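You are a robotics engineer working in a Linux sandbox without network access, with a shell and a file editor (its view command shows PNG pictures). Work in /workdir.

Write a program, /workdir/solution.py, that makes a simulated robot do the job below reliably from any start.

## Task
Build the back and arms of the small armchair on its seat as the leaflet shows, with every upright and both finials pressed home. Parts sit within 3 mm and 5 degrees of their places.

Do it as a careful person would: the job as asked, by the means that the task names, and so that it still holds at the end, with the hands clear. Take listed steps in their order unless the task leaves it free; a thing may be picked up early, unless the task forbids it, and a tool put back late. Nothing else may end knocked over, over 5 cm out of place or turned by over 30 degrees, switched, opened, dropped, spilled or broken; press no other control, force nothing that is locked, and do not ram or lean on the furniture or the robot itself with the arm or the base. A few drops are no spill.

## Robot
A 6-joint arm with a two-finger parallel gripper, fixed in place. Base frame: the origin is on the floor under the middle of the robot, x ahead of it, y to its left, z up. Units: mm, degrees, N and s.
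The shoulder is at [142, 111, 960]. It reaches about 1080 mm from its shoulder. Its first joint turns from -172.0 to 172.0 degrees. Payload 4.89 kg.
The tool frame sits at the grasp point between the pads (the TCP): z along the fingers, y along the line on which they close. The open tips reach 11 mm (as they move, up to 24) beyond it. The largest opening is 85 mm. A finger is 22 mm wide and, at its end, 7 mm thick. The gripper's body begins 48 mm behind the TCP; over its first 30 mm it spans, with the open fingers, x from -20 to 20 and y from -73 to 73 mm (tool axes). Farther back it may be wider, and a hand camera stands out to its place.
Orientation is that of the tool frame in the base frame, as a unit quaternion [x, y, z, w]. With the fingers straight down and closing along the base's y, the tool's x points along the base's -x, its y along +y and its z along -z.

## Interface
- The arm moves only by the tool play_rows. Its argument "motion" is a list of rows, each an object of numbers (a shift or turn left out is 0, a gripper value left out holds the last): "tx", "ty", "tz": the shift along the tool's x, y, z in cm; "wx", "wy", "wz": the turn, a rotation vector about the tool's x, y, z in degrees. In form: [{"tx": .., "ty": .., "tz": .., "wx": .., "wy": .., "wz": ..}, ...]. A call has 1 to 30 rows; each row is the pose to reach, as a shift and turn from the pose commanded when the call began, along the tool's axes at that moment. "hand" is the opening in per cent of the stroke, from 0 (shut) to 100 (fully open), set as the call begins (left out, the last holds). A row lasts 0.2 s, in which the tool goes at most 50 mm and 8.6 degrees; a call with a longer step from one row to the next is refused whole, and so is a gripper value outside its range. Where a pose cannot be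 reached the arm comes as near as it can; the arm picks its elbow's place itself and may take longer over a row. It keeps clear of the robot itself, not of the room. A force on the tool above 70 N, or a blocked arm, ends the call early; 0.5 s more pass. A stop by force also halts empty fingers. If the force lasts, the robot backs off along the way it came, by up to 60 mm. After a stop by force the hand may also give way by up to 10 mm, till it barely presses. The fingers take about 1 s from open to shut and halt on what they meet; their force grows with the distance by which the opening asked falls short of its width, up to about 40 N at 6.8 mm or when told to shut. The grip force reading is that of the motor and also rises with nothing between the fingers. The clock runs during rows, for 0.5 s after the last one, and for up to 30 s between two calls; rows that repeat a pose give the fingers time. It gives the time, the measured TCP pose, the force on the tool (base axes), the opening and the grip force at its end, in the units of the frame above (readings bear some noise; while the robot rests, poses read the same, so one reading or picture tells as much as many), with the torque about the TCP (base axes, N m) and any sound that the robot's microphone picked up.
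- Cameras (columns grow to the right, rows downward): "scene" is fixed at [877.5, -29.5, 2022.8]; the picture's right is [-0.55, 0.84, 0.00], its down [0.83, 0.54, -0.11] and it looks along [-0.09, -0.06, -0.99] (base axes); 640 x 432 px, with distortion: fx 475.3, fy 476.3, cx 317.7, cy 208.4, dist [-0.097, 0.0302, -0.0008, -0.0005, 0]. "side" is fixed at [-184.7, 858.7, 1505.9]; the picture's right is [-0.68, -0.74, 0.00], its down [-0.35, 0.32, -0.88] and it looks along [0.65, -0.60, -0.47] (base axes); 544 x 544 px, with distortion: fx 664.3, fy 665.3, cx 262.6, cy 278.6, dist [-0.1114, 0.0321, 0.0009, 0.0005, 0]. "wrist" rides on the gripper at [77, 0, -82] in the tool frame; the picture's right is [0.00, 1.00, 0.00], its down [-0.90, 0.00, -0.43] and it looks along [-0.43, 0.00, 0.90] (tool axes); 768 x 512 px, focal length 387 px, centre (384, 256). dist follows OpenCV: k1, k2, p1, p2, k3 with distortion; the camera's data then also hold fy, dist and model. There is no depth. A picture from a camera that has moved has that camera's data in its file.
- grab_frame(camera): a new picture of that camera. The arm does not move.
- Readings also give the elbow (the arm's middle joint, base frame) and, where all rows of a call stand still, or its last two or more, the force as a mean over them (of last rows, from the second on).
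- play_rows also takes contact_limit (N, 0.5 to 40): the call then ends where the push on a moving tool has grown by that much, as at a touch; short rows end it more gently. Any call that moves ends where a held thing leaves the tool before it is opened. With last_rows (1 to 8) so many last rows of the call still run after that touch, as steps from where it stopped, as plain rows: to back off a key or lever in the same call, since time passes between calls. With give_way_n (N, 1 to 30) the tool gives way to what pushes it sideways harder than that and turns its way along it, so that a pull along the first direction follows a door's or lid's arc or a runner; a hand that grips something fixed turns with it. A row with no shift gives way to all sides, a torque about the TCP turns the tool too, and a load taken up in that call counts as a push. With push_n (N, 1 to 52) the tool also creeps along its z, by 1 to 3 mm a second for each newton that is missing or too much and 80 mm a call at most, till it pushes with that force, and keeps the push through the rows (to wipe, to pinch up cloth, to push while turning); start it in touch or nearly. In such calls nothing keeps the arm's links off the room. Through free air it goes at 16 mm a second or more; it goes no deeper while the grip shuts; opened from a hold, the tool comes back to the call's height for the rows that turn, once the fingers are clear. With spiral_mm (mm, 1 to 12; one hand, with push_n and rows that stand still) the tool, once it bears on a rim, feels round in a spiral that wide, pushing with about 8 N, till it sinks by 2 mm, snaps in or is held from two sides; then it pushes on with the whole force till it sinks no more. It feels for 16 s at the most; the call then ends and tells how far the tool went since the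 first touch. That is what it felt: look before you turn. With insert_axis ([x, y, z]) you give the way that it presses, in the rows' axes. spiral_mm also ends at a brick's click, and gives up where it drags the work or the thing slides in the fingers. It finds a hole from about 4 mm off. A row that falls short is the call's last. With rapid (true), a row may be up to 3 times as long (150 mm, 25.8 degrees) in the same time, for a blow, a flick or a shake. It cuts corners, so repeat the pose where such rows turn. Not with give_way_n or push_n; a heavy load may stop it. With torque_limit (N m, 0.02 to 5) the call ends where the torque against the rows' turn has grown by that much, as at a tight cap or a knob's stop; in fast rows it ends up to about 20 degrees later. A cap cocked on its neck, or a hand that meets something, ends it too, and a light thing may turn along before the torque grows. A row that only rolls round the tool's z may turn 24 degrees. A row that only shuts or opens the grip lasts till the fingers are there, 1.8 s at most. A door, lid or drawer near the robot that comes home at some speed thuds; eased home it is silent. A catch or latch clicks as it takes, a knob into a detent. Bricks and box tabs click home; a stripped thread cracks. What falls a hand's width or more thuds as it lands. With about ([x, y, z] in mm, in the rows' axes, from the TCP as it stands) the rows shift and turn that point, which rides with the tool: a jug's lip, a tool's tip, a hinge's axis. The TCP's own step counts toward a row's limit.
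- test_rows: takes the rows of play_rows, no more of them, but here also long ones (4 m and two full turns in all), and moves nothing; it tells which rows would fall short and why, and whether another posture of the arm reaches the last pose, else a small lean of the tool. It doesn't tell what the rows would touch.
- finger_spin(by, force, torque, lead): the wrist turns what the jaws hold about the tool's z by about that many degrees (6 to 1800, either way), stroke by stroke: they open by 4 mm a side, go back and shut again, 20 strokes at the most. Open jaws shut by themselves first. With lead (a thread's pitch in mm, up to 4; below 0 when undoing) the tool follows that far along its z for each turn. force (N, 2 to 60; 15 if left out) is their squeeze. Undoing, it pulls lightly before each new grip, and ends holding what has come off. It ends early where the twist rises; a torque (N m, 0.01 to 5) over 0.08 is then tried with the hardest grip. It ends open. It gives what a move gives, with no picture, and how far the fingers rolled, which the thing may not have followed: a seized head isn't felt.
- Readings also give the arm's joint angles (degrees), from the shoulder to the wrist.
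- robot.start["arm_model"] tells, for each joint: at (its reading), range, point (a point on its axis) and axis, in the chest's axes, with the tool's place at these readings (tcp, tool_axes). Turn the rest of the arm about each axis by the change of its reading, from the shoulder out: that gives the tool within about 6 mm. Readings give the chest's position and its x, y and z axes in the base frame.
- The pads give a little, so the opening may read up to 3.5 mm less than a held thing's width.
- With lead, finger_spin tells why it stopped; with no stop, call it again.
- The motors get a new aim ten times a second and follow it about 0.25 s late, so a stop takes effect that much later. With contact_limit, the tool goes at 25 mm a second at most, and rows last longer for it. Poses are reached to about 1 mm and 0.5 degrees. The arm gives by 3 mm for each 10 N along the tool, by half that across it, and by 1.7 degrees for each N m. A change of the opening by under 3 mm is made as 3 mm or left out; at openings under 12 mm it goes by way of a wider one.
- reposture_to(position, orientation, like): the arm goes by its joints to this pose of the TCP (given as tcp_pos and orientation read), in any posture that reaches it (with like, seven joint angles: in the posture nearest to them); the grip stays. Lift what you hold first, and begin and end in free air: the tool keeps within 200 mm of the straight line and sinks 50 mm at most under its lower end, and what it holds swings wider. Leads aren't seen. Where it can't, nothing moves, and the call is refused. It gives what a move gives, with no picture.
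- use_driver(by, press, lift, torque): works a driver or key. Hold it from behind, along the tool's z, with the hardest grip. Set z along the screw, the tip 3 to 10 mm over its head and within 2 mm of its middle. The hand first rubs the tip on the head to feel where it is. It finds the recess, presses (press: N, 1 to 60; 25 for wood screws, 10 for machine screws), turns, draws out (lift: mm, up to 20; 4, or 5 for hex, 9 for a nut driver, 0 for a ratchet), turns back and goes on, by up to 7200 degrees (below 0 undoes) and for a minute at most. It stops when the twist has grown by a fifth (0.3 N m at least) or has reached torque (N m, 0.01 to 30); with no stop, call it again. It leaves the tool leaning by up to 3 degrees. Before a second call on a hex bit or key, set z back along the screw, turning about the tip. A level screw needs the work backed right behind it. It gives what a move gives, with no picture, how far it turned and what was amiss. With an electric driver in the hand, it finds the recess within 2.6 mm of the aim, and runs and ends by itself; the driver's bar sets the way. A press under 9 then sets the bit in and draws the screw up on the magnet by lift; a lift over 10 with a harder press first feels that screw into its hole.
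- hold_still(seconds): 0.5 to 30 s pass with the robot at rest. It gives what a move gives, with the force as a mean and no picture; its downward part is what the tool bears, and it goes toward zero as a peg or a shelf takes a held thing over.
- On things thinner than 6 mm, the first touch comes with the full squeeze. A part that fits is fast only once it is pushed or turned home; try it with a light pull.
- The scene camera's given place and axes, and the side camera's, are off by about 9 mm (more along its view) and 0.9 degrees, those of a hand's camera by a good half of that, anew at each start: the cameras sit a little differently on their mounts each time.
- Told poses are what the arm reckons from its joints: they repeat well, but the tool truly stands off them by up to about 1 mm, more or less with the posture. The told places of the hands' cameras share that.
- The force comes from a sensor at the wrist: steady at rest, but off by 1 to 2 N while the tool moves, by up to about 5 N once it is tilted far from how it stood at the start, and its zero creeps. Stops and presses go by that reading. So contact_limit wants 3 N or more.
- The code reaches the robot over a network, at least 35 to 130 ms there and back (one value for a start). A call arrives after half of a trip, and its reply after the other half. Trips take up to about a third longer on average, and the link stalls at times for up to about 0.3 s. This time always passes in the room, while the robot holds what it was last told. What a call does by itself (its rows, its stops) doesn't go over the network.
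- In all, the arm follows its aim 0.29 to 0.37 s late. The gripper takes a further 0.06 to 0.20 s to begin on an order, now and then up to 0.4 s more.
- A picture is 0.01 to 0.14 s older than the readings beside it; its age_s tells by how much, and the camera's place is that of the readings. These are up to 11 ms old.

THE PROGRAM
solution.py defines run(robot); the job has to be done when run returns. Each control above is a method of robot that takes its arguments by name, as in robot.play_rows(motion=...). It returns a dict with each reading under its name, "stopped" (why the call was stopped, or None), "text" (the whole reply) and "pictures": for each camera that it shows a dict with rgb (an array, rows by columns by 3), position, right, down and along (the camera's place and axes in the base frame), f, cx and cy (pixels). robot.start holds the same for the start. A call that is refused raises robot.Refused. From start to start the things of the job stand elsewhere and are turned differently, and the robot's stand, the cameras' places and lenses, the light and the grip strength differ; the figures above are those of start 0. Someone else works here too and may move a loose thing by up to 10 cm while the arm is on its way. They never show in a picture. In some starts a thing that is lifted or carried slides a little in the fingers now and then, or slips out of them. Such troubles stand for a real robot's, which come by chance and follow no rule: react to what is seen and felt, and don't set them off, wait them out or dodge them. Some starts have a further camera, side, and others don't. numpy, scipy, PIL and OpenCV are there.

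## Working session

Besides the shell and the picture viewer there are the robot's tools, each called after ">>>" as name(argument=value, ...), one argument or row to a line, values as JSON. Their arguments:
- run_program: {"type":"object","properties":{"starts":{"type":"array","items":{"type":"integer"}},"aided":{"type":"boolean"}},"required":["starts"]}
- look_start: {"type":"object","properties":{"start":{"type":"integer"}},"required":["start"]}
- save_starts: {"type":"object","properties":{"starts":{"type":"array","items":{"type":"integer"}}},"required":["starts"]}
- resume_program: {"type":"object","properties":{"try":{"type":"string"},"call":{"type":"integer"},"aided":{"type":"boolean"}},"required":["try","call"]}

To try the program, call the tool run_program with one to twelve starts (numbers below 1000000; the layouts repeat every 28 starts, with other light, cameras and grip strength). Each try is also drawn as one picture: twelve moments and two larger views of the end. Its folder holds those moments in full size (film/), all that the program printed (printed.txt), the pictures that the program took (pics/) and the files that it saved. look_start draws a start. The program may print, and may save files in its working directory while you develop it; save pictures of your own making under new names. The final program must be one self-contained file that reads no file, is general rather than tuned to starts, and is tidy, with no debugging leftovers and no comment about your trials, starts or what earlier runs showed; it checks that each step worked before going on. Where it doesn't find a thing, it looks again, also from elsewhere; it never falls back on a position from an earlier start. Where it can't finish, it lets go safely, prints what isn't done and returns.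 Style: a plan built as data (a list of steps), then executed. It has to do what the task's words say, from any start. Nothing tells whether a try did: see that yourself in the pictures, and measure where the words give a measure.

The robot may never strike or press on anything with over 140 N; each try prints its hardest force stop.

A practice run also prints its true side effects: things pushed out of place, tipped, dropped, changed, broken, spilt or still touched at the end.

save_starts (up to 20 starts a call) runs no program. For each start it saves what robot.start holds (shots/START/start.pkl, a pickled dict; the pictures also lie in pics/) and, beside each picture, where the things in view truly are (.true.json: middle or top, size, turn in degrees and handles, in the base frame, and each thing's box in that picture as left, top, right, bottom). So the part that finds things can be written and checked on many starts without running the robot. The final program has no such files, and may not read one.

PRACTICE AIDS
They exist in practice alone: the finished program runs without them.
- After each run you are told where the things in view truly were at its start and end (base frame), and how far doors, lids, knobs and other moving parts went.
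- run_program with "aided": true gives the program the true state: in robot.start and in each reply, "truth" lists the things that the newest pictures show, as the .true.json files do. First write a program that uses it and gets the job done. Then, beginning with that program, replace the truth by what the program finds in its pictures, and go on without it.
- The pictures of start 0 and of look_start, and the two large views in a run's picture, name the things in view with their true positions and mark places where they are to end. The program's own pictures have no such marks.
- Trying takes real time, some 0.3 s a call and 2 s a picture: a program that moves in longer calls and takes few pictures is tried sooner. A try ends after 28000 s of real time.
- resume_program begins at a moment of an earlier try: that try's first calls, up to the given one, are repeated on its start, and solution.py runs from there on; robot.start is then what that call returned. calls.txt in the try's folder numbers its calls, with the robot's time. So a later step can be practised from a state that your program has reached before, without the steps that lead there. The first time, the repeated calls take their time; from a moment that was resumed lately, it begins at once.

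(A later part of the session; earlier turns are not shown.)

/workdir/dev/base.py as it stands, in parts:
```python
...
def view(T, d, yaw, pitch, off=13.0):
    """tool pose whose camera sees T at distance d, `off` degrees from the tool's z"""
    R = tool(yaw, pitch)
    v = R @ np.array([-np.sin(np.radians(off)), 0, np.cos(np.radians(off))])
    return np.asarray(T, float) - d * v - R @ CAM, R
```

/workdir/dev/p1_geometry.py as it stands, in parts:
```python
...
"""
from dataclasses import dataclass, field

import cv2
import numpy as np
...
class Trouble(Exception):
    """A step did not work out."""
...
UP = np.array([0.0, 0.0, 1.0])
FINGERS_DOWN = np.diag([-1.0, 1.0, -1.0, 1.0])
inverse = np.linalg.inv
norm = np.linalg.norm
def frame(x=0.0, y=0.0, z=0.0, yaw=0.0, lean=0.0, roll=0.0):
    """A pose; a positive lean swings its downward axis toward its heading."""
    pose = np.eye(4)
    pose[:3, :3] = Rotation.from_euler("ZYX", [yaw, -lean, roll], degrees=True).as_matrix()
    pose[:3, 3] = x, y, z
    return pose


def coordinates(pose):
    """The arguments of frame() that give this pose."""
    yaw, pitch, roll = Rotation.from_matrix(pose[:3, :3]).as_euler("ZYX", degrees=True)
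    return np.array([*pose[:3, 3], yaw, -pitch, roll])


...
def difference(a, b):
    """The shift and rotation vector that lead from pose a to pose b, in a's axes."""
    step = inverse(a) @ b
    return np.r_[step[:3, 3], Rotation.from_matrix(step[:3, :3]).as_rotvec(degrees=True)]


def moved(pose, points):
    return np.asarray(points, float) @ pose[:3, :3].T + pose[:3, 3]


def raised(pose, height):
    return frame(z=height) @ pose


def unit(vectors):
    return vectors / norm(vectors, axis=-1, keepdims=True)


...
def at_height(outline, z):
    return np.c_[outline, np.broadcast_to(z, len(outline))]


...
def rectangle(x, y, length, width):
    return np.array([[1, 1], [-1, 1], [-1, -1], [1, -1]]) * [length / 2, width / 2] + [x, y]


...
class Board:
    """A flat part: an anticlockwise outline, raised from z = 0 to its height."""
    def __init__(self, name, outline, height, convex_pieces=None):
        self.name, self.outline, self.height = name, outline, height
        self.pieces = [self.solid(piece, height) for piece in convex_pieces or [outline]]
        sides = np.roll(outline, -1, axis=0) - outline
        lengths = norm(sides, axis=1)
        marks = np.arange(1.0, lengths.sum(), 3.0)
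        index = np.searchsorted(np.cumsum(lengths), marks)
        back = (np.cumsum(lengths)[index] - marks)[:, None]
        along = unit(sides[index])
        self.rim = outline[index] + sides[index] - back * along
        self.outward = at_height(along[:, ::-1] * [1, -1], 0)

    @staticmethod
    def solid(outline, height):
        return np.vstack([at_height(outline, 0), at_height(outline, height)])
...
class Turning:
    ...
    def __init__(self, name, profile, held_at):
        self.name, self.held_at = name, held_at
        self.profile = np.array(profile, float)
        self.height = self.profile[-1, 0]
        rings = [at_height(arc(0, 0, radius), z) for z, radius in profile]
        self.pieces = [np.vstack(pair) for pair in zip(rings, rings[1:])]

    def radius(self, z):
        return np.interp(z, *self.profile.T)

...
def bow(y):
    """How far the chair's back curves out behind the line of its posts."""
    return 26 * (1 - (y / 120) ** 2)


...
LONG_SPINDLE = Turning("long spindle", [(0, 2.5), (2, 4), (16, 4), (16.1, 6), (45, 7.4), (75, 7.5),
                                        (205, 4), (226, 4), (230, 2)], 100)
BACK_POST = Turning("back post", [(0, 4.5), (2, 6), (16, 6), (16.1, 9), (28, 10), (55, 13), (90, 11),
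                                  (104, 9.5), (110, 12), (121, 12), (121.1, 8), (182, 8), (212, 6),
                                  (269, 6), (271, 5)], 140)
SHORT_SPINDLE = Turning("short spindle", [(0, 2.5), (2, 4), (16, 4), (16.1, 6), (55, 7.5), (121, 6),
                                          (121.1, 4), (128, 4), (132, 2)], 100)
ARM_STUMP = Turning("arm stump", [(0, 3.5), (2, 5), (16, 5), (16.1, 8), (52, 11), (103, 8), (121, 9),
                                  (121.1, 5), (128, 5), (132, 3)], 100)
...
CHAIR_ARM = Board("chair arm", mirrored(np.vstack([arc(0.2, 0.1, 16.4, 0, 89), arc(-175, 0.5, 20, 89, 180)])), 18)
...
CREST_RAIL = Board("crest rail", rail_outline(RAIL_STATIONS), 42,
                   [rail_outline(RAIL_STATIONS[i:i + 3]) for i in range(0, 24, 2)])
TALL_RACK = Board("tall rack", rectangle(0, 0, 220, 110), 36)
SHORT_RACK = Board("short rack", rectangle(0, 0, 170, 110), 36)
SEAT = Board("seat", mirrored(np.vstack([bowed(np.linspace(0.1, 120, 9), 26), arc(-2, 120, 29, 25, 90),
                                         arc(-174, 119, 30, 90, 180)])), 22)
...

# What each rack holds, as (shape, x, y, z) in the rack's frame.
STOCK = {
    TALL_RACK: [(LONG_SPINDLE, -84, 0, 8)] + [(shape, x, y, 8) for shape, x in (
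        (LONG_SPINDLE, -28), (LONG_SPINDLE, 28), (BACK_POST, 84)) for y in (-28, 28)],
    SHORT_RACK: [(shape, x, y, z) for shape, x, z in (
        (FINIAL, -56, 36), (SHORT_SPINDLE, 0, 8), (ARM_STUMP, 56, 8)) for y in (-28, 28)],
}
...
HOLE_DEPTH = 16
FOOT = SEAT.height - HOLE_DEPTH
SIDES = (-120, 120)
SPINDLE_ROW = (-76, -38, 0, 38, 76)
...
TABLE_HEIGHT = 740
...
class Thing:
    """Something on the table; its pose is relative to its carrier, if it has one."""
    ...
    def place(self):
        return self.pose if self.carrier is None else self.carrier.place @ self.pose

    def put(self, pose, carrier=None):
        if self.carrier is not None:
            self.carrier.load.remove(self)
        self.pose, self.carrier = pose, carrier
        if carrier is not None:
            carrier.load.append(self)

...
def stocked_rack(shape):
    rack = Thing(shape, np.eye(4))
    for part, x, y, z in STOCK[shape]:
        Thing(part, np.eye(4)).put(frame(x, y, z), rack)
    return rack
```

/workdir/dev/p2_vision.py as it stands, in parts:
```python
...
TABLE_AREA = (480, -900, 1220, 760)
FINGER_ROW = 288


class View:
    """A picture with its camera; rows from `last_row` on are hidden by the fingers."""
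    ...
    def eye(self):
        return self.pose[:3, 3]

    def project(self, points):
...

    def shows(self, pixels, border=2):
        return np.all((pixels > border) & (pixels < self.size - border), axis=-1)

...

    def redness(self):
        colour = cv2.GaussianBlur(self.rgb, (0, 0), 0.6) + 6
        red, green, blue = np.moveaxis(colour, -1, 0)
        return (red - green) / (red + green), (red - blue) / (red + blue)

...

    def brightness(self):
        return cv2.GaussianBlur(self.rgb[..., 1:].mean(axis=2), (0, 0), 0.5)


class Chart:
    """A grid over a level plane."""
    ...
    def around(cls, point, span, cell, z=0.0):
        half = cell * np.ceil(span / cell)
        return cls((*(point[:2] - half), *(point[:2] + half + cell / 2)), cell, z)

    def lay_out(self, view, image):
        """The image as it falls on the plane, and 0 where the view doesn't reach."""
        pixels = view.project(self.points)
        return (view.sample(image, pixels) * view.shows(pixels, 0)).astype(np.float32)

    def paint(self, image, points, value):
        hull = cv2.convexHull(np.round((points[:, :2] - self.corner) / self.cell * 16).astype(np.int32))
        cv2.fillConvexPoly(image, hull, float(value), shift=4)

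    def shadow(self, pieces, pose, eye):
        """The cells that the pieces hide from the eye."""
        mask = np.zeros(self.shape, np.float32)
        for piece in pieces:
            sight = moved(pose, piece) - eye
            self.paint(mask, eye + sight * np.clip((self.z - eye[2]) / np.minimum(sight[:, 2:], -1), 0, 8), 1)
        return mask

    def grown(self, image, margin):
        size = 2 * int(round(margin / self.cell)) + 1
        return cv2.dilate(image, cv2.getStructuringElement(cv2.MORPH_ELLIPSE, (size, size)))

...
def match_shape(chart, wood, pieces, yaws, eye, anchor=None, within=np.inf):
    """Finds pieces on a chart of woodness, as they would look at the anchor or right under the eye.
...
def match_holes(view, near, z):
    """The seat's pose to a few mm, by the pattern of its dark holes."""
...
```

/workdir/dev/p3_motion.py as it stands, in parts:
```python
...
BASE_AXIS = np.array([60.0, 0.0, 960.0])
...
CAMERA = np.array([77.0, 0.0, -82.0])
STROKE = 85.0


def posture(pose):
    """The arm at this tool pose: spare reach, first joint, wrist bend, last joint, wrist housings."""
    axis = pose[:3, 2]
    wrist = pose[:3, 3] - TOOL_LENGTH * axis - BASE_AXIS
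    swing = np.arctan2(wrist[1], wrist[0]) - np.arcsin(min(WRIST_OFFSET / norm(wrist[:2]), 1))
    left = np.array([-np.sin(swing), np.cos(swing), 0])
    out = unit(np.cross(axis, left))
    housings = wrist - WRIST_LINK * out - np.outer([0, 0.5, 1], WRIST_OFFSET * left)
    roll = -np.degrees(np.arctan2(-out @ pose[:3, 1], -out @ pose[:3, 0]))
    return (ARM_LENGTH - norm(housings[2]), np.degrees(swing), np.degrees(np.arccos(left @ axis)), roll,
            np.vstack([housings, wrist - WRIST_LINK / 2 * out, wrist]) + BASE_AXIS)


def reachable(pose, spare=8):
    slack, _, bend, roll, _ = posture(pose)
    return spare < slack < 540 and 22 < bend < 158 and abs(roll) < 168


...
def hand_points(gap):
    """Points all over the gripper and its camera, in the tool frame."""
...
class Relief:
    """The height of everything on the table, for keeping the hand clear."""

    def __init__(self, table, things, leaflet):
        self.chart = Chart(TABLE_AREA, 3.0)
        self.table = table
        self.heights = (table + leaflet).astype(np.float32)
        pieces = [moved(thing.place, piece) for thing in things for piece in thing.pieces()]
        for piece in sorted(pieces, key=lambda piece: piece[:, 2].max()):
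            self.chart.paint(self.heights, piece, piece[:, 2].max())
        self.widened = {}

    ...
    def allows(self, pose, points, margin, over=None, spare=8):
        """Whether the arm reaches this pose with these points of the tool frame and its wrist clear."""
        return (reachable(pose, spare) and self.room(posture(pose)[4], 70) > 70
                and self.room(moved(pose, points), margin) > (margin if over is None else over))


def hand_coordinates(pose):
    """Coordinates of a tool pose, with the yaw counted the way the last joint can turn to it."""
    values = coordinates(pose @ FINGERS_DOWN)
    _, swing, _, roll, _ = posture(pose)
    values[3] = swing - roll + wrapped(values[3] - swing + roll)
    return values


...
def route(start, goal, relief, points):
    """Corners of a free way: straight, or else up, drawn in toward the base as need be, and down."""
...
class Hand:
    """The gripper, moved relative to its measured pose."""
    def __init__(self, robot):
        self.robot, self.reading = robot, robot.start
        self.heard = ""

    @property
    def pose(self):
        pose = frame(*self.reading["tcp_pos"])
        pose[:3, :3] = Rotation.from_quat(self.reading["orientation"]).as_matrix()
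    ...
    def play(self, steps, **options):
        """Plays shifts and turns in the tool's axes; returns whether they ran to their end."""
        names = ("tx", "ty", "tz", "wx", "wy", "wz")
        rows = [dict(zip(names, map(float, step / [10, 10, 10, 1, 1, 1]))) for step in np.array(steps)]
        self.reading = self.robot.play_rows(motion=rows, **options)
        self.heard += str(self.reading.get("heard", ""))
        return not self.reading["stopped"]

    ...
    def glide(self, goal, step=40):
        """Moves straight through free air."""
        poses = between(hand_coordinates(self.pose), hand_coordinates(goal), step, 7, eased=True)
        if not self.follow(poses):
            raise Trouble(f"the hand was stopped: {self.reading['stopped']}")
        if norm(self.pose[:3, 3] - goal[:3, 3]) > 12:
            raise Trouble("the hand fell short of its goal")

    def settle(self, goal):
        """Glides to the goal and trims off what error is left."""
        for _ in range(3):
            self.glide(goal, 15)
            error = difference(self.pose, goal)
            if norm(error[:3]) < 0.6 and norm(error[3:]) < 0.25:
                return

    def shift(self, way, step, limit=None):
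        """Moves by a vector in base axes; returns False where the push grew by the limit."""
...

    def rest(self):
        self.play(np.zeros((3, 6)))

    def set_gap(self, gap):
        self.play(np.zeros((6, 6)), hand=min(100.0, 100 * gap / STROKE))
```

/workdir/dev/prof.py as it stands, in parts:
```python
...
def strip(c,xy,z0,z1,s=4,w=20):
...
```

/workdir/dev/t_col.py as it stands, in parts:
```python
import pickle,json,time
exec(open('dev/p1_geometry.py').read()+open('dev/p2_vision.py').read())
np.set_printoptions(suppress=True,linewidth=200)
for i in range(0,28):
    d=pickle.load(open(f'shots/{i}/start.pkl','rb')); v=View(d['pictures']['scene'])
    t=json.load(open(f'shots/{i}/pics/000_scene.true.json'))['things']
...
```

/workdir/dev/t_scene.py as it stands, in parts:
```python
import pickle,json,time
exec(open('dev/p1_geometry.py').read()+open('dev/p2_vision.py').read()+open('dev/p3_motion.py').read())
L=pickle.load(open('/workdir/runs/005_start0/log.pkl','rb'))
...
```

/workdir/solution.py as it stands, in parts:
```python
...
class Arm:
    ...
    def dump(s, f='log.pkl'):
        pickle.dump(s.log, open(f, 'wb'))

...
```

```bash
cd /workdir; python - <<'E'
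import re
p=open('dev/p2_vision.py').read()
old=p[p.index("    def redness(self):"):p.index("    def brightness(self):")]
new='''    def tints(self):
        """Red over green and red over blue, counted from the table's own colour."""
        red, green, blue = np.moveaxis(cv2.GaussianBlur(self.rgb, (0, 0), 0.6) + 6, -1, 0)
        tints = np.stack([(red - green) / (red + green), (red - blue) / (red + blue)], axis=-1)
        table = tints[tints[..., 0] < -0.09]
        return np.moveaxis(tints - (np.median(table, axis=0) if len(table) > 5000 else TABLE_TINT), -1, 0)

    def woodness(self):
        """1 on wood, -1 on anything else."""
        over_green, over_blue = self.tints()
        return np.clip(np.minimum((over_green - 0.14) / 0.04, (over_blue - 0.15) / 0.05), -1, 1)

'''
p=p.replace(old,new).replace("FINGER_ROW = 288\n","TABLE_TINT = (-0.16, -0.07)\nFINGER_ROW = 288\n")
p+='''

class Survey:
    """The table as the fixed camera shows it."""

    def __init__(self, view):
        self.view, self.chart = view, Chart(TABLE_AREA, 4.0, TABLE_HEIGHT)
        over_green, over_blue = view.tints()
        green = self.chart.lay_out(view, 1.0 * ((over_green < 0.055) & (np.abs(over_blue) < 0.1))) > 0.5
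        self.bare = cv2.morphologyEx(green.astype(np.uint8), cv2.MORPH_OPEN, np.ones((7, 7), np.uint8))
        _, labels, stats, _ = cv2.connectedComponentsWithStats(self.bare)
        areas = stats[:, cv2.CC_STAT_AREA]
        self.top = np.zeros(self.chart.shape, np.float32)
        if self.bare.any():
            self.chart.paint(self.top, self.chart.points[(labels > 0) & (areas[labels] > areas[1:].max() / 5)], 1)
        wood = self.chart.lay_out(view, view.woodness())
        self.wood = np.where(self.chart.grown(self.top, 30) > 0, wood, -1)
        self.paper = self.top * np.where(green | (wood > 0), -1, 1).astype(np.float32)

    def discount(self, pieces, pose):
        """Leaves what is already known out of later searches."""
        known = self.chart.grown(self.chart.shadow(pieces, pose, self.view.eye), 6) > 0
        self.wood[known] = np.minimum(self.wood[known], -0.3)

    def find(self, shape, pieces=None, image=None):
        """The pose of the best match and the share of it that fits."""
        image = self.wood if image is None else image
        _, _, pose = match_shape(self.chart, image, shape.pieces, range(0, 360, 6), self.view.eye)
        yaws = coordinates(pose)[3] + np.add.outer([0, 180], np.arange(-12, 13, 2)).ravel()
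        _, share, pose = match_shape(self.chart, image, pieces or shape.pieces, yaws, self.view.eye, pose[:3, 3], 90)
        return pose, share
'''
open('dev/p2_vision.py','w').write(p)
p=open('dev/p1_geometry.py').read()
p=p.replace('''
# What each rack holds''','''LEAFLET = Board("leaflet", rectangle(0, 0, 174, 420), 277)
LEAFLET.pieces = [at_height(rectangle(x, 0, 14.5, 420), 1.6 * (rectangle(x, 0, 14.5, 420)[:, 0] + 87))
                  for x in np.linspace(-80, 80, 12)]

# What each rack holds''')
open('dev/p1_geometry.py','w').write(p)
E
cat > dev/t_survey.py <<'E'
import pickle,json,time,sys
exec(open('dev/p1_geometry.py').read()+open('dev/p2_vision.py').read())
np.set_printoptions(suppress=True,linewidth=200)
tiles=[]
for i in map(int,sys.argv[1:]):
    d=pickle.load(open(f'shots/{i}/start.pkl','rb')); v=View(d['pictures']['scene'])
    t0=time.time(); s=Survey(v); img=np.array(d['pictures']['scene']['rgb']).copy(); out=[]
    def draw(pieces,pose,c):
        for p in pieces:
            cv2.polylines(img,[cv2.convexHull(v.project(moved(pose,p)).astype(np.int32))],True,c,1)
    for shape in (SEAT,TALL_RACK,SHORT_RACK,CREST_RAIL,CHAIR_ARM,CHAIR_ARM):
        pieces=stocked_rack(shape).pieces() if shape in STOCK else shape.pieces
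        pose,share=s.find(shape,pieces); s.discount(pieces,pose); draw(shape.pieces,pose,(255,0,0)); out.append(f'{coordinates(pose)[3]:.0f}/{share:.2f}')
    pose,share=s.find(LEAFLET,image=s.paper); draw(LEAFLET.pieces,pose,(0,0,255)); out.append(f'{coordinates(pose)[3]:.0f}/{share:.2f}')
    cv2.polylines(img,[cv2.convexHull(v.project(s.chart.points[s.top>0]).astype(np.int32))],True,(255,255,0),1)
    print(i,*out,round(time.time()-t0,1))
    cv2.putText(img,str(i),(5,25),0,0.9,(255,255,0),2)
    tiles.append(cv2.resize(img,(480,324),interpolation=cv2.INTER_AREA))
while len(tiles)%4: tiles.append(tiles[0]*0)
cv2.imwrite('pics/survey.png',np.vstack([np.hstack(tiles[k:k+4]) for k in range(0,len(tiles),4)])[...,::-1])
E
python dev/t_survey.py $(seq 0 11)
```

```text
0 0/0.86 6/0.91 -6/0.98 -116/0.46 2/0.90 64/0.96 -2/0.28 3.6
1 0/0.98 -10/0.86 14/0.92 76/0.77 -82/0.86 -2/0.83 -4/0.29 4.1
2 2/0.98 -8/0.85 2/0.98 104/0.59 0/0.93 -12/0.95 4/0.34 4.4
3 -128/0.04 12/0.86 -86/0.44 62/0.80 20/0.88 -76/0.24 -24/0.48 4.7
4 0/0.96 -2/0.85 -2/0.94 -178/0.85 -36/0.90 0/0.90 -4/0.38 4.1
5 0/0.98 -4/0.83 -0/0.98 -80/0.51 -4/0.94 -2/0.93 16/0.73 4.0
6 0/0.60 -174/0.59 -38/0.58 84/0.77 132/0.92 -6/0.94 8/0.33 4.6
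7 0/0.98 -0/0.72 -4/0.95 -84/0.56 6/0.92 2/0.87 0/0.13 4.4
8 0/0.99 6/0.89 2/0.96 80/0.77 178/0.88 16/0.90 -4/0.35 4.6
9 0/0.97 4/0.81 2/0.94 -114/0.48 0/0.90 -42/0.27 2/0.34 4.4
10 -2/0.97 4/0.89 -2/0.93 -72/0.86 0/0.88 26/0.91 -6/0.27 4.2
11 0/0.98 -0/0.91 10/0.95 -96/0.81 -138/0.91 0/0.88 -10/0.16 3.8
```

View /workdir/pics/survey.png

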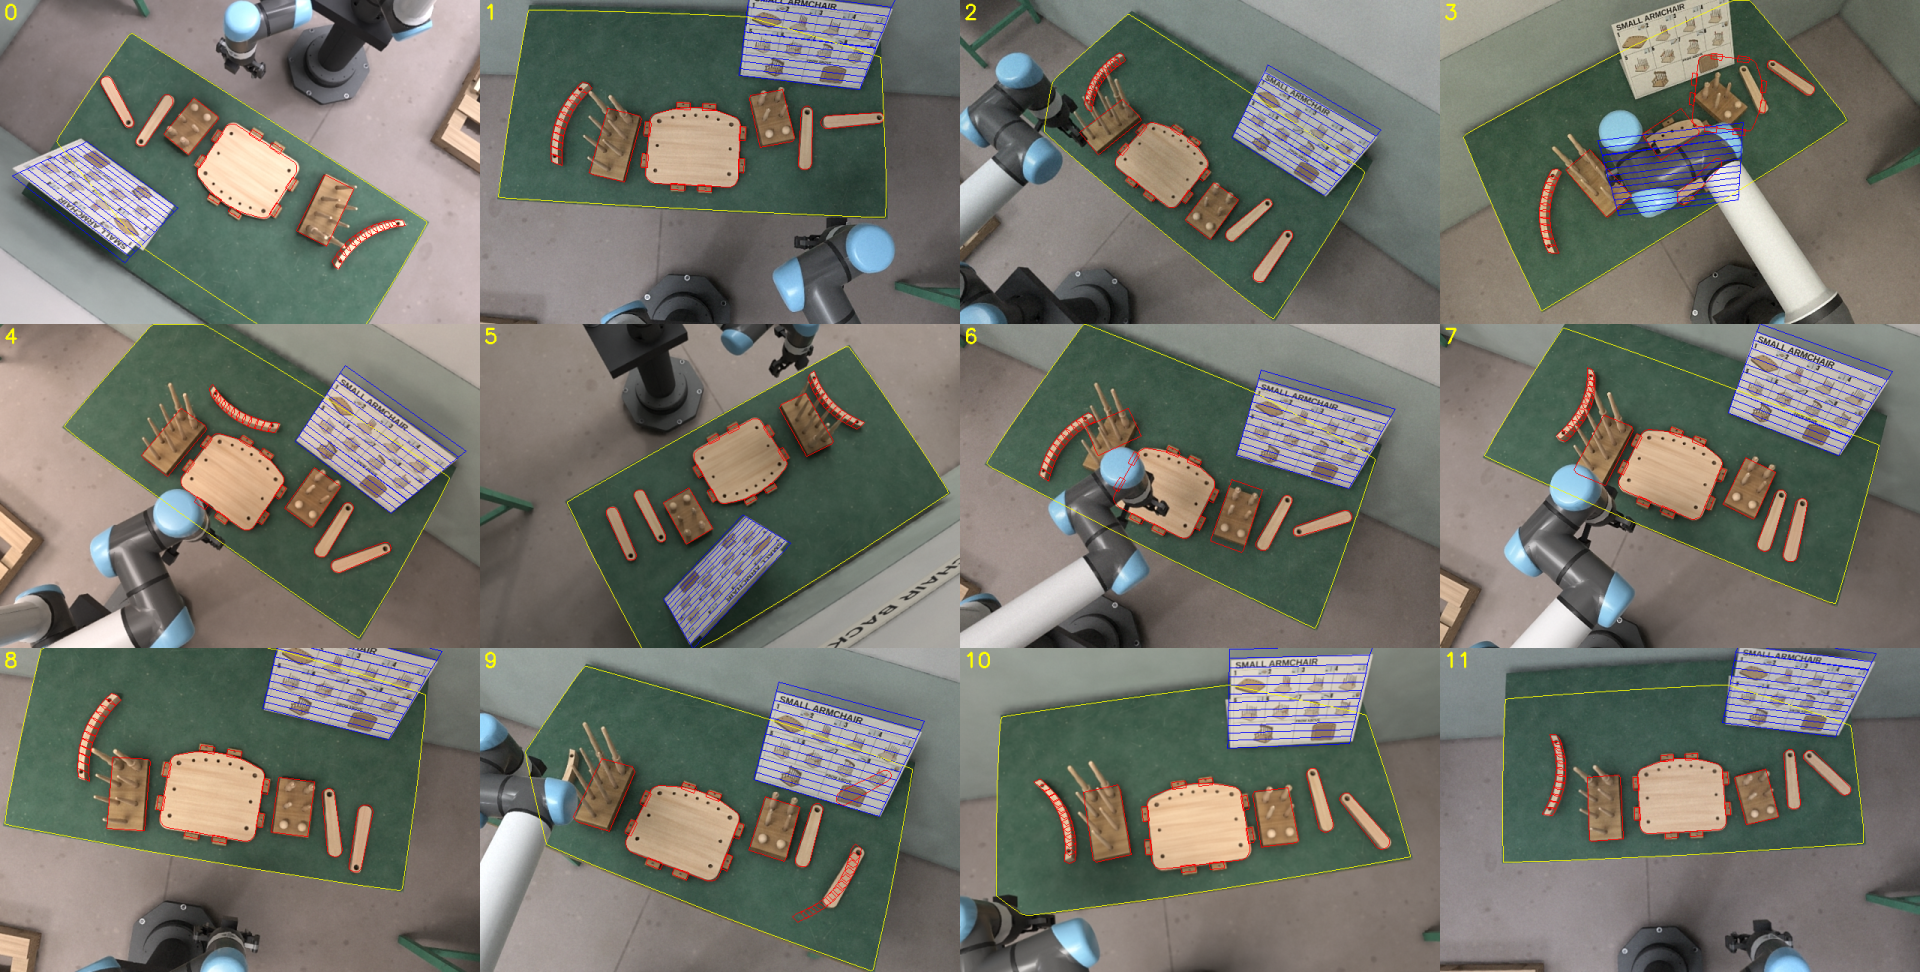

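```bash
cd /workdir; python - <<'E'
import pickle
exec(open('dev/p1_geometry.py').read()+open('dev/p2_vision.py').read())
L=pickle.load(open('/workdir/runs/007_start0/log.pkl','rb'))
print([ (n, r.get('tcp_pos')) for n,r in L])
ims=[np.array(r['pictures']['wrist']['rgb']) for n,r in L if 'pictures' in r and 'wrist' in r['pictures']]
print(len(ims))
ims=[i[:340,134:634] for i in ims[:6]]
while len(ims)<6: ims.append(ims[0]*0)
cv2.imwrite('pics/inhand.png',np.vstack([np.hstack(ims[:3]),np.hstack(ims[3:6])])[...,::-1])
E
tail -c 2500 runs/007_start0/printed.txt
```

```text
[('pre', None), ('at', None), ('side', None), ('shut', None), ('up', None), ('over', None), ('near', None), ('in', None), ('back', None)]
8
9] [-0.2, -2.18, 4.6] [0.27, 0.12, 0.26] gap 14.3 40.0 None {}
in [923.3, -51.1, 855.9] cmd [923.7 -51.8 853.5] [ 0.11 -0.39  0.04] F [-0.3, -2.3, 5.7] [-0.42, -2.36, 5.67] [0.25, 0.08, 0.25] gap 14.3 39.9 None {}
in [923.6, -51.1, 852.5] cmd [923.7 -51.8 852. ] [-0.04 -0.18  0.11] F [-0.4, -2.2, 3.4] [-0.11, -2.32, 3.45] [0.34, -0.12, 0.27] gap 14.3 39.8 None {}
in [923.7, -51.1, 851.6] cmd [923.7 -51.8 850.5] [-0.15 -0.03  0.06] F [-0.7, -2.5, 5.6] [-0.56, -2.54, 5.44] [0.31, -0.03, 0.27] gap 14.3 39.6 None {}
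in [923.6, -51.1, 851.3] cmd [923.7 -51.8 849. ] [-0.15 -0.18  0.06] F [-0.7, -2.6, 7.1] [-0.81, -2.56, 6.96] [0.34, 0.01, 0.29] gap 14.3 39.9 None {}
in [923.4, -51.2, 850.7] cmd [923.7 -51.8 847.5] [-0.19 -0.18  0.17] F [-0.9, -2.4, 8.8] [-1.04, -2.52, 8.68] [0.32, 0.01, 0.27] gap 14.3 40.0 None {}
in [923.3, -51.2, 850.2] cmd [923.7 -51.8 846. ] [-0.19 -0.28  0.17] F [-1.0, -2.2, 10.5] [-1.15, -2.45, 10.29] [0.32, 0.02, 0.26] gap 14.3 39.7 None {}
in [923.2, -50.9, 850.0] cmd [923.7 -51.8 844.5] [-0.19 -0.28  0.17] F [-1.2, -2.4, 12.5] [-1.21, -2.36, 12.07] [0.33, 0.05, 0.28] gap 14.3 40.1 None {}
in [923.3, -51.2, 849.2] cmd [923.7 -51.8 843. ] [-0.26 -0.43  0.02] F [-1.6, -2.3, 14.8] [-1.44, -2.31, 14.56] [0.35, 0.01, 0.28] gap 14.3 39.8 None {}
in [923.2, -50.9, 845.5] cmd [923.7 -51.8 841.5] [-0.19 -0.28  0.17] F [0.0, -1.5, 11.0] [-0.06, -1.62, 10.77] [0.22, 0.04, 0.18] gap 14.3 39.8 None {'heard': 'snap'}
in [923.2, -51.0, 845.5] cmd [923.7 -51.8 840. ] [-0.19 -0.28  0.17] F [-0.7, -1.3, 12.5] [-0.61, -1.36, 12.65] [0.23, 0.03, 0.19] gap 14.3 39.7 None {}
in [923.2, -51.0, 845.5] cmd [923.7 -51.8 838.5] [-0.19 -0.39  0.17] F [-0.8, -1.2, 16.1] [-0.97, -1.25, 15.91] [0.23, 0.1, 0.19] gap 14.3 39.8 None {}
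    {'name': 'long spindle', 'centre': [923.0, -50.0, 861.0], 'size': [15.0, 15.0, 230.0], 'yaw': -90.0, 'tilt': 0, 'foot_top_z': [746.0, 976.0]}
ease [923.4, -51.0, 845.5] cmd [923.7 -51.8 844.5] [-0.15 -0.28  0.06] F [0.3, -1.7, 5.5] [0.28, -1.67, 6.26] [0.23, -0.06, 0.19] gap 14.3 40.2 None {}
open [923.3, -51.1, 845.5] cmd [923.7 -51.8 844.5] [-0.15 -0.28  0.06] F [-1.1, -2.0, 1.2] [-0.79, -2.09, 1.29] [0.18, 0.03, 0.18] gap 29.7 0.0 None {}
back [874.1, -51.7, 892.3] cmd [874.2 -51.8 894. ] [-0.04  0.23  0.11] F [-0.6, -3.0, 0.6] [-0.96, -2.78, 0.64] [0.29, -0.01, 0.27] gap 29.7 0.2 None {}
    {'name': 'long spindle', 'centre': [923.0, -50.0, 861.0], 'size': [15.0, 15.0, 230.0], 'yaw': -90.0, 'tilt': 0, 'foot_top_z': [746.0, 976.0]}
```

View /workdir/pics/inhand.png

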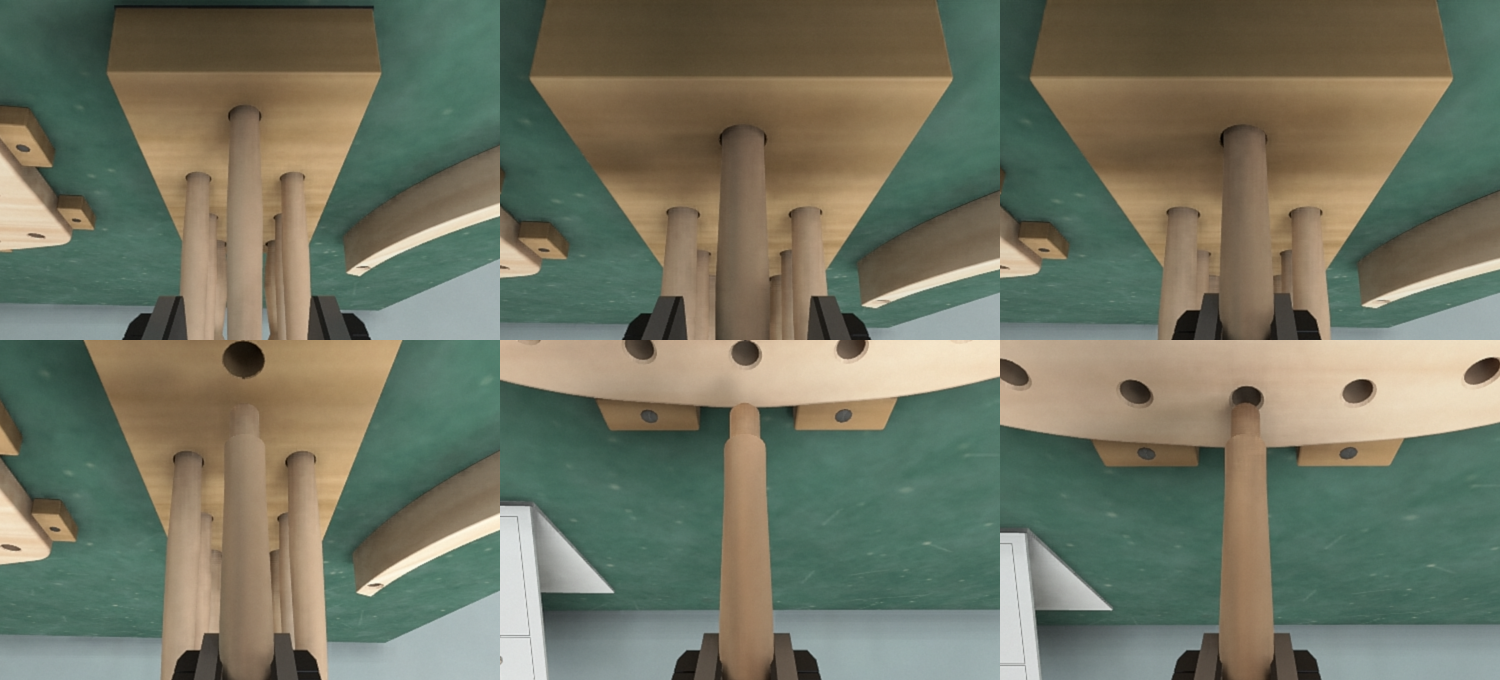

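```bash
cd /workdir; python - <<'E'
p=open('dev/p3_motion.py').read()
p=p.replace('''def posture(pose):''','''def tool_pose(point, yaw, lean):
    """The fingers at a point, leaning toward a heading, with the camera behind them."""
    return frame(*point, yaw, lean) @ FINGERS_DOWN


def backed(pose, distance):
    return pose @ frame(z=-distance)


def bearing(point):
    return np.degrees(np.arctan2(point[1] - BASE_AXIS[1], point[0] - BASE_AXIS[0]))


def viewing_pose(target, yaw, lean, distance):
    """The tool pose that has the target in the middle of the picture's free part."""
    return tool_pose(target, yaw, lean) @ frame(*-(CAMERA + distance * SIGHT))


def posture(pose):''')
p=p.replace("STROKE = 85.0\n","SIGHT = unit(np.array([-0.16, 0.0, 1.0]))\nSTROKE = 85.0\n")
p=p.replace("slack < 540","slack < 600")
p=p.replace('''    def __init__(self, table, things, leaflet):''','''    def __init__(self, table, things):''')
p=p.replace("self.heights = (table + leaflet).astype(np.float32)","self.heights = np.full(self.chart.shape, table, np.float32)")
p=p.replace("for piece in thing.pieces()]","for piece in thing.shape.pieces]")
p=p.replace('''

def hand_coordinates(pose):''','''
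    def leeway(self, poses, points):
        """The widest margin that the hand has at all these poses, or 0."""
        fitting = takewhile(lambda margin: all(self.allows(pose, points, margin, 2) for pose in poses), (3, 6, 9, 12))
        return max(fitting, default=0)


def hand_coordinates(pose):''')
p=p.replace('''        self.heard = ""

    @property
    def pose(self):''','''        self.heard = ""
        self.load = []

    @property
    def place(self):''').replace("self.pose","self.place")
p=p.replace('''    def rest(self):
        self.play(np.zeros((3, 6)))
''','''    def relax(self, free_force):
        """Gives way until the force is back at its value in free air."""
        for _ in range(5):
            push = self.force - free_force
            if norm(push) < 3:
                return
            self.shift(0.25 * push + [0, 0, 0.15 * push[2]], 3)
''')
open('dev/p3_motion.py','w').write(p)
p=open('dev/p1_geometry.py').read()
p=p.replace("from dataclasses import dataclass, field\n","from dataclasses import dataclass, field\nfrom itertools import product, takewhile\n")
p=p.replace('''        self.outward = at_height(along[:, ::-1] * [1, -1], 0)
''','''        self.outward = at_height(along[:, ::-1] * [1, -1], 0)
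        self.points = at_height(self.rim, 0)
        self.centre = np.r_[self.rim.mean(axis=0), height / 2]
''')
p=p.replace('''        self.pieces = [np.vstack(pair) for pair in zip(rings, rings[1:])]
''','''        self.pieces = [np.vstack(pair) for pair in zip(rings, rings[1:])]
        self.points = np.vstack(rings)
''')
p=p.replace("(269, 6), (271, 5)], 140)","(269, 6), (271, 5)], 145)")
open('dev/p1_geometry.py','w').write(p)
p=open('dev/p2_vision.py').read()
p=p.replace('''    def shows(self''','''    def on_level(self, pixel, z):
        """The point at a height that an undistorted picture shows at this pixel."""
        sight = self.pose[:3, :3] @ np.r_[(pixel - self.centre) / self.focus, 1]
        return self.eye + sight * (z - self.eye[2]) / sight[2]

    def shows(self''')
open('dev/p2_vision.py','w').write(p)
E
cat > dev/p4_job.py <<'E'
# ---------------------------------------------------------------- the work place

PARKING = [tool_pose((250, y, 1130), np.sign(y) * 60, 0) for y in (-450, 450)]
APPROACH = 75


def working_poses(tool, lift):
    """The poses that the hand passes as it comes in along its fingers and leaves upward."""
    return [tool, raised(tool, lift)] + [backed(tool, APPROACH * share) for share in (1 / 3, 2 / 3, 1)]


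class Workshop:
    """The robot and what it knows of the table."""

    def __init__(self, robot):
        self.robot, self.hand = robot, Hand(robot)
        self.mount = np.eye(4)
        self.table = TABLE_HEIGHT
        self.scene_error = np.eye(4)
        self.survey = None
        self.chair = Thing(SEAT, np.eye(4))
        self.racks = [stocked_rack(shape) for shape in STOCK]
        self.leaflet = Thing(LEAFLET, np.eye(4))
        self.boards = []

    def relief(self, *ignored):
        standing = [self.chair, *self.racks, self.leaflet, *self.boards]
        things = [thing for base in standing for thing in (base, *base.load)]
        return Relief(self.table, [thing for thing in things if thing not in ignored])

    def travel(self, goal):
        points = np.vstack([hand_points(self.hand.gap)] + [moved(part.pose, part.shape.points) for part in self.hand.load])
        for corner in route(self.hand.place, goal, self.relief(), points)[1:]:
            self.hand.glide(frame(*corner) @ FINGERS_DOWN)

    def look(self, last_row=FINGER_ROW):
        view = View(self.robot.grab_frame(camera="wrist")["pictures"]["wrist"], last_row)
        view.pose = view.told @ self.mount
        return view

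    def look_at(self, target, yaw, lean, distance):
        """A picture from the free pose nearest to the wanted one."""
        relief, points = self.relief(), hand_points(self.hand.gap)
        changes = sorted(product((0, -20, 20, -45, 45), (0, 10, -10, 20, -20, 30), (0, 40, 80, 140)),
                         key=lambda change: abs(change[0]) / 2 + abs(change[1]) + change[2] / 4)
        for turn, tilt, farther in changes:
            pose = viewing_pose(target, yaw + turn, lean + tilt, distance + farther)
            if relief.allows(pose, points, 30):
                self.travel(pose)
                return self.look()
        raise Trouble("there is no free place to look from")

    def take_survey(self):
        """Finds all that stands on the table with the fixed camera."""
        survey = self.survey = Survey(View(self.robot.grab_frame(camera="scene")["pictures"]["scene"]))
        for thing in (self.chair, *self.racks):
            pose, share = survey.find(thing.shape, thing.pieces())
            if share < 0.6:
                raise Trouble(f"the {thing.shape.name} isn't to be seen")
            survey.discount(thing.pieces(), pose)
            thing.pose = pose
        self.leaflet.pose, _ = survey.find(LEAFLET, image=survey.paper)
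        self.boards = []
        for shape in (CHAIR_ARM, CHAIR_ARM, CREST_RAIL):
            pose, share = survey.find(shape)
            if share > 0.35:
                survey.discount(shape.pieces, pose)
                self.boards.append(Thing(shape, pose))

    def prepare(self):
        """Surveys the table, then calibrates the wrist camera on the seat."""
        start = self.hand.place
        self.hand.glide(raised(start, max(0, 1130 - start[2, 3])))
        self.hand.glide(tool_pose((430, 0, 1130), 0, 0))
        self.hand.glide(PARKING[0])
        self.take_survey()
        rough = self.chair.pose
        middle = np.array([-70, 0, SEAT.height])
        heading = coordinates(rough)[3]
        views = [self.look_at(moved(rough, middle), heading, 10, 330)]
        seat = match_holes(views[0], rough[:3, 3], self.table)
        if seat is None:
            raise Trouble("the seat's holes aren't to be seen")
        self.scene_error = frame(*(seat - rough)[:2, 3])
        for thing in (*self.racks, self.leaflet, *self.boards):
            thing.pose = self.scene_error @ thing.pose
        self.chair.pose = seat
        for turn, lean, distance in ((75, 5, 290), (0, 0, 290), (-75, 5, 290), (-30, 35, 260), (10, 45, 230)):
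            views.append(self.look_at(moved(seat, middle), heading + turn, lean, distance))
        for _ in range(2):
            self.mount, seat, error = calibrate(views, seat)
        if error > 0.6:
            raise Trouble("the wrist camera can't be calibrated")
        self.chair.pose, self.table = seat, seat[2, 3]

    def locate(self, thing):
        """Finds a rack or a board exactly, near where it is thought to be."""
        shape = thing.shape
        for turn, lean in ((0, 25), (0, 25), (-35, 15), (35, 15)):
            centre = moved(thing.pose, shape.centre)
            view = self.look_at(centre, bearing(centre) + turn, lean, 370)
            chart = Chart.around(centre, 330, 2.0, self.table)
            wood = chart.lay_out(view, view.woodness())
            for other in (self.chair, *self.racks):
                if other is not thing:
                    wood *= 1 - chart.shadow(other.pieces(), other.pose, view.eye)
            pieces = [piece - shape.centre * [1, 1, 0] for piece in shape.pieces]
            yaw = coordinates(thing.pose)[3]
            _, _, pose = match_shape(chart, wood, pieces, yaw + np.arange(-60, 61, 3), view.eye, centre, 130)
            fits = [fit_contour([view], shape, pose @ frame(yaw=flip) @ frame(*-shape.centre[:2]), [6, 6, 0, 0, 0, 3], 8)
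                    for flip in ((0,) if shape in STOCK else (0, 180))]
            pose, share = max(fits, key=lambda fit: fit[1])
            if share > 0.3:
                thing.pose = pose
            if share > 0.55 and norm(moved(pose, shape.centre) - centre) < 35:
                return
        raise Trouble(f"the {shape.name} isn't where it was seen")

    # ------------------------------------------------------------ taking and letting go

    def grasp(self, part, tool, width, opening):
        """Comes in along the fingers and shuts them on a part."""
        self.hand.settle(tool)
        self.hand.set_gap(0)
        if abs(self.hand.gap - width) > 5:
            self.hand.set_gap(opening)
            self.hand.glide(backed(tool, APPROACH))
            raise Trouble(f"the fingers missed the {part.shape.name}")
        in_hand = inverse(self.hand.place) @ part.place
        held_at = moved(inverse(part.place), tool[:3, 3])
        in_hand[1, 3] -= moved(in_hand, held_at)[1]
        if part in self.boards:
            self.boards.remove(part)
        part.put(in_hand, self.hand)

    def lift(self, part, height):
        if not self.hand.shift(height * UP, 3, limit=6):
            raise Trouble(f"the {part.shape.name} doesn't come free")

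    def let_go(self, part, pose, carrier, opening):
        part.put(pose, carrier)
        self.hand.set_gap(opening)
        self.hand.glide(backed(self.hand.place, APPROACH), 20)

    def see_in_hand(self, part, view, spread, pivot, usable=None):
        pose, share = fit_contour([view], part.shape, part.place, spread, 12, False, pivot, usable)
        part.pose = inverse(self.hand.place) @ pose
        return share

    def press_home(self, free_force):
        """Pushes down ever harder until the joint snaps."""
        for _ in range(12):
            if "snap" in self.hand.heard or (self.hand.force - free_force)[2] > 36:
                break
            self.hand.shift(-3 * UP, 1)
        self.hand.relax(free_force)
        return "snap" in self.hand.heard

    # ------------------------------------------------------------ uprights

    def roomiest(self, candidates, relief, opening, lift):
        """Of (cost, tool pose, label) triples, the last two of the cheapest one, counting room as a gain."""
        points = hand_points(opening)
        rated = [(cost - leeway, index) for index, (cost, tool, _) in enumerate(candidates)
                 if (leeway := relief.leeway(working_poses(tool, lift), points))]
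        if not rated:
            raise Trouble("there is no room for the hand")
        return candidates[min(rated)[1]][1:]

    def plant(self, step):
        """Takes an upright from its rack and presses it into its hole in the seat."""
        shape, hand = step.shape, self.hand
        width = 2 * shape.radius(shape.held_at)
        opening = width + 14
        rack = next(rack for rack in self.racks if any(part.shape is shape for part in rack.load))
        hand.set_gap(opening)
        self.locate(rack)
        pin = min((part for part in rack.load if part.shape is shape), key=lambda part: norm(part.place[:2, 3]))
        point = moved(pin.place, shape.held_at * UP)
        tool, yaw = self.roomiest([(abs(turn) / 5, tool_pose(point, bearing(point) + turn, 45), bearing(point) + turn)
                                   for turn in range(-70, 71, 5)], self.relief(pin), opening, 45)
        pin.pose = inverse(rack.place) @ frame(*pin.place[:3, 3], yaw)
        self.travel(backed(tool, APPROACH))
        view = self.look()
        fit_contour([view], rack.shape, rack.pose, [2, 2, 0, 0, 0, 1], 5)
        fit_contour([view], shape, pin.place, [2, 3, 0, 0, 0, 0], 8, False, usable=lambda points: points[:, 2] > 34)
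        self.grasp(pin, tool, width, opening)
        self.lift(pin, 45)

        home = self.chair.place @ step.place
        spun = [home @ frame(yaw=turn) for turn in range(-70, 71, 5)]
        tool, home = self.roomiest([(abs(coordinates(pose)[3] - bearing(home[:3, 3])) / 5, pose @ inverse(pin.pose), pose)
                                    for pose in spun], self.relief(), opening, 36)
        self.travel(raised(tool, HOLE_DEPTH + 20))
        view = self.look()
        self.see_in_hand(pin, view, [0.7, 1, 3, 0.5, 0.7, 0], frame(z=shape.held_at))
        mouth = moved(home, HOLE_DEPTH * UP)
        pixel = hole_centre(view, view.brightness(), mouth, shape.radius(8) + 1)
        aim = home.copy()
        if pixel is not None:
            aim[:2, 3] = view.on_level(pixel, mouth[2])[:2]
        hand.settle(raised(aim, HOLE_DEPTH + 5) @ inverse(pin.pose))
        free_force, hand.heard = hand.force, ""
        hand.shift(-(HOLE_DEPTH + 7) * UP, 1.5, limit=9)
        if pin.place[2, 3] > mouth[2] - 4:
            raise Trouble(f"the {shape.name} missed its hole")
        if not self.press_home(free_force):
            raise Trouble(f"the {shape.name} didn't snap home")
        self.let_go(pin, step.place, self.chair, opening)


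# ---------------------------------------------------------------- the plan

@dataclass(frozen=True)
class Step:
    action: object
    shape: object
    place: np.ndarray


PLAN = [
    *(Step(Workshop.plant, LONG_SPINDLE, frame(bow(y), y, FOOT)) for y in sorted(SPINDLE_ROW, key=abs)),
    *(Step(Workshop.plant, BACK_POST, frame(0, y, FOOT)) for y in SIDES),
    *(Step(Workshop.plant, SHORT_SPINDLE, frame(-83, y, FOOT)) for y in SIDES),
    *(Step(Workshop.plant, ARM_STUMP, frame(-166, y, FOOT)) for y in SIDES),
]


def run(robot):
    shop = Workshop(robot)
    try:
        shop.prepare()
        for step in PLAN:
            step.action(shop, step)
    except Trouble as trouble:
        print("Not done:", trouble)
E
cat > dev/tail.py <<'E'


# ================================================================ development only
import pickle as _pk, time as _tm, traceback as _tb, inspect as _ins
np.set_printoptions(suppress=True, linewidth=220, precision=1)
_LOG, _S = [], {"truth": None, "n": 0, "calls": 0}


def _say(*a):
    print(f"[{_S['calls']}]", *a)


class _Spy:
    def __init__(self, robot):
        self.r, self.start = robot, robot.start
        self.Refused = robot.Refused

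    def __getattr__(self, name):
        def call(**k):
            out = getattr(self.r, name)(**k)
            _S["calls"] += 1
            if out.get("truth") is not None:
                _S["truth"] = out["truth"]
            if name == "play_rows":
                opts = {a: b for a, b in k.items() if a != "motion"}
                who = [f.function for f in _ins.stack()[2:6] if f.function in ("shift", "relax", "set_gap", "press_home", "feel")]
                if who or out["stopped"] or out.get("heard") or "reach" in out["text"]:
                    _say("  ", *who[-1:], opts or "", np.array(out["tcp_pos"]), "F", np.array(out.get("mean force", out["contact_force"])), "gap", out["finger_gap"],
                         out["stopped"] or "", out.get("heard", ""), out["text"][:150] if "reach" in out["text"] else "")
            return out
        return call


def _true(name, near):
    t = _S["truth"]
    t = t["things"] if isinstance(t, dict) else t or []
    t = [x for x in t if name in x["name"]]
    if not t:
        return ""
    x = min(t, key=lambda x: norm(np.array(x["centre"]) - near))
    return f"true-fit {np.array(x['centre']) - near} yaw {x['yaw']} tilt {x['tilt']}"


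_fit = fit_contour


def fit_contour(views, shape, pose, spread, span, on_green=True, pivot=np.eye(4), usable=None):
    out, share = _fit(views, shape, pose, spread, span, on_green, pivot, usable)
    who = _ins.stack()[1].function
    mid = np.r_[(shape.points.max(0) + shape.points.min(0))[:2] / 2, shape.height / 2]
    _say(f"fit#{len(_LOG)}", who, shape.name, "moved", difference(pose, out), f"share {share:.2f} yaw {coordinates(out)[3]:.1f}", _true(shape.name, moved(out, mid)))
    v = views[0]
    _LOG.append(dict(who=who, shape=shape.name, pose=pose, out=out, share=share, told=v.told, cam=v.pose, f=v.focus, c=v.centre, size=v.size, truth=_S["truth"],
                     tool=_S["shop"].hand.place, jpg=cv2.imencode(".jpg", v.rgb.astype(np.uint8)[..., ::-1], [1, 97])[1]))
    return out, share


_cal = calibrate


def calibrate(views, seat):
    m, s, e = _cal(views, seat)
    _say("calibrated", difference(np.eye(4), m).round(2).tolist(), coordinates(s).round(2).tolist(), round(e, 2))
    return m, s, e


_hc = hole_centre


def hole_centre(view, light, guess, radius):
    p = _hc(view, light, guess, radius)
    if _ins.stack()[1].function != "calibrate":
        _say("hole", None if p is None else view.on_level(p, guess[2]) - guess)
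    return p


_init = Workshop.__init__


def _init2(self, robot):
    _init(self, robot)
    _S["shop"] = self


Workshop.__init__ = _init2
_tinit = Trouble.__init__


def _tinit2(self, *a):
    _tinit(self, *a)
    _say("TROUBLE", *a)


Trouble.__init__ = _tinit2
_run = run


def run(robot):
    t = _tm.time()
    try:
        _run(_Spy(robot))
    except Exception:
        print(_tb.format_exc())
    _pk.dump(_LOG, open("log.pkl", "wb"))
    print("calls", _S["calls"], "real", round(_tm.time() - t), "cpu", round(_tm.process_time()))
E
cat > dev/build.sh <<'E'
#!/bin/bash
cd /workdir
python - "$@" <<'P'
import sys
parts=[open(f'dev/{n}.py').read().strip('\n') for n in ('p1_geometry','p2_vision','p3_motion','p4_job')]
text='\n\n\n'.join(parts)+'\n'
for extra in sys.argv[1:]:
    text+=open(f'dev/{extra}.py').read()
open('solution.py','w').write(text)
compile(text,'solution.py','exec')
P
E
chmod +x dev/build.sh; dev/build.sh tail; python -c "import solution"
```

```text
(no output)
```

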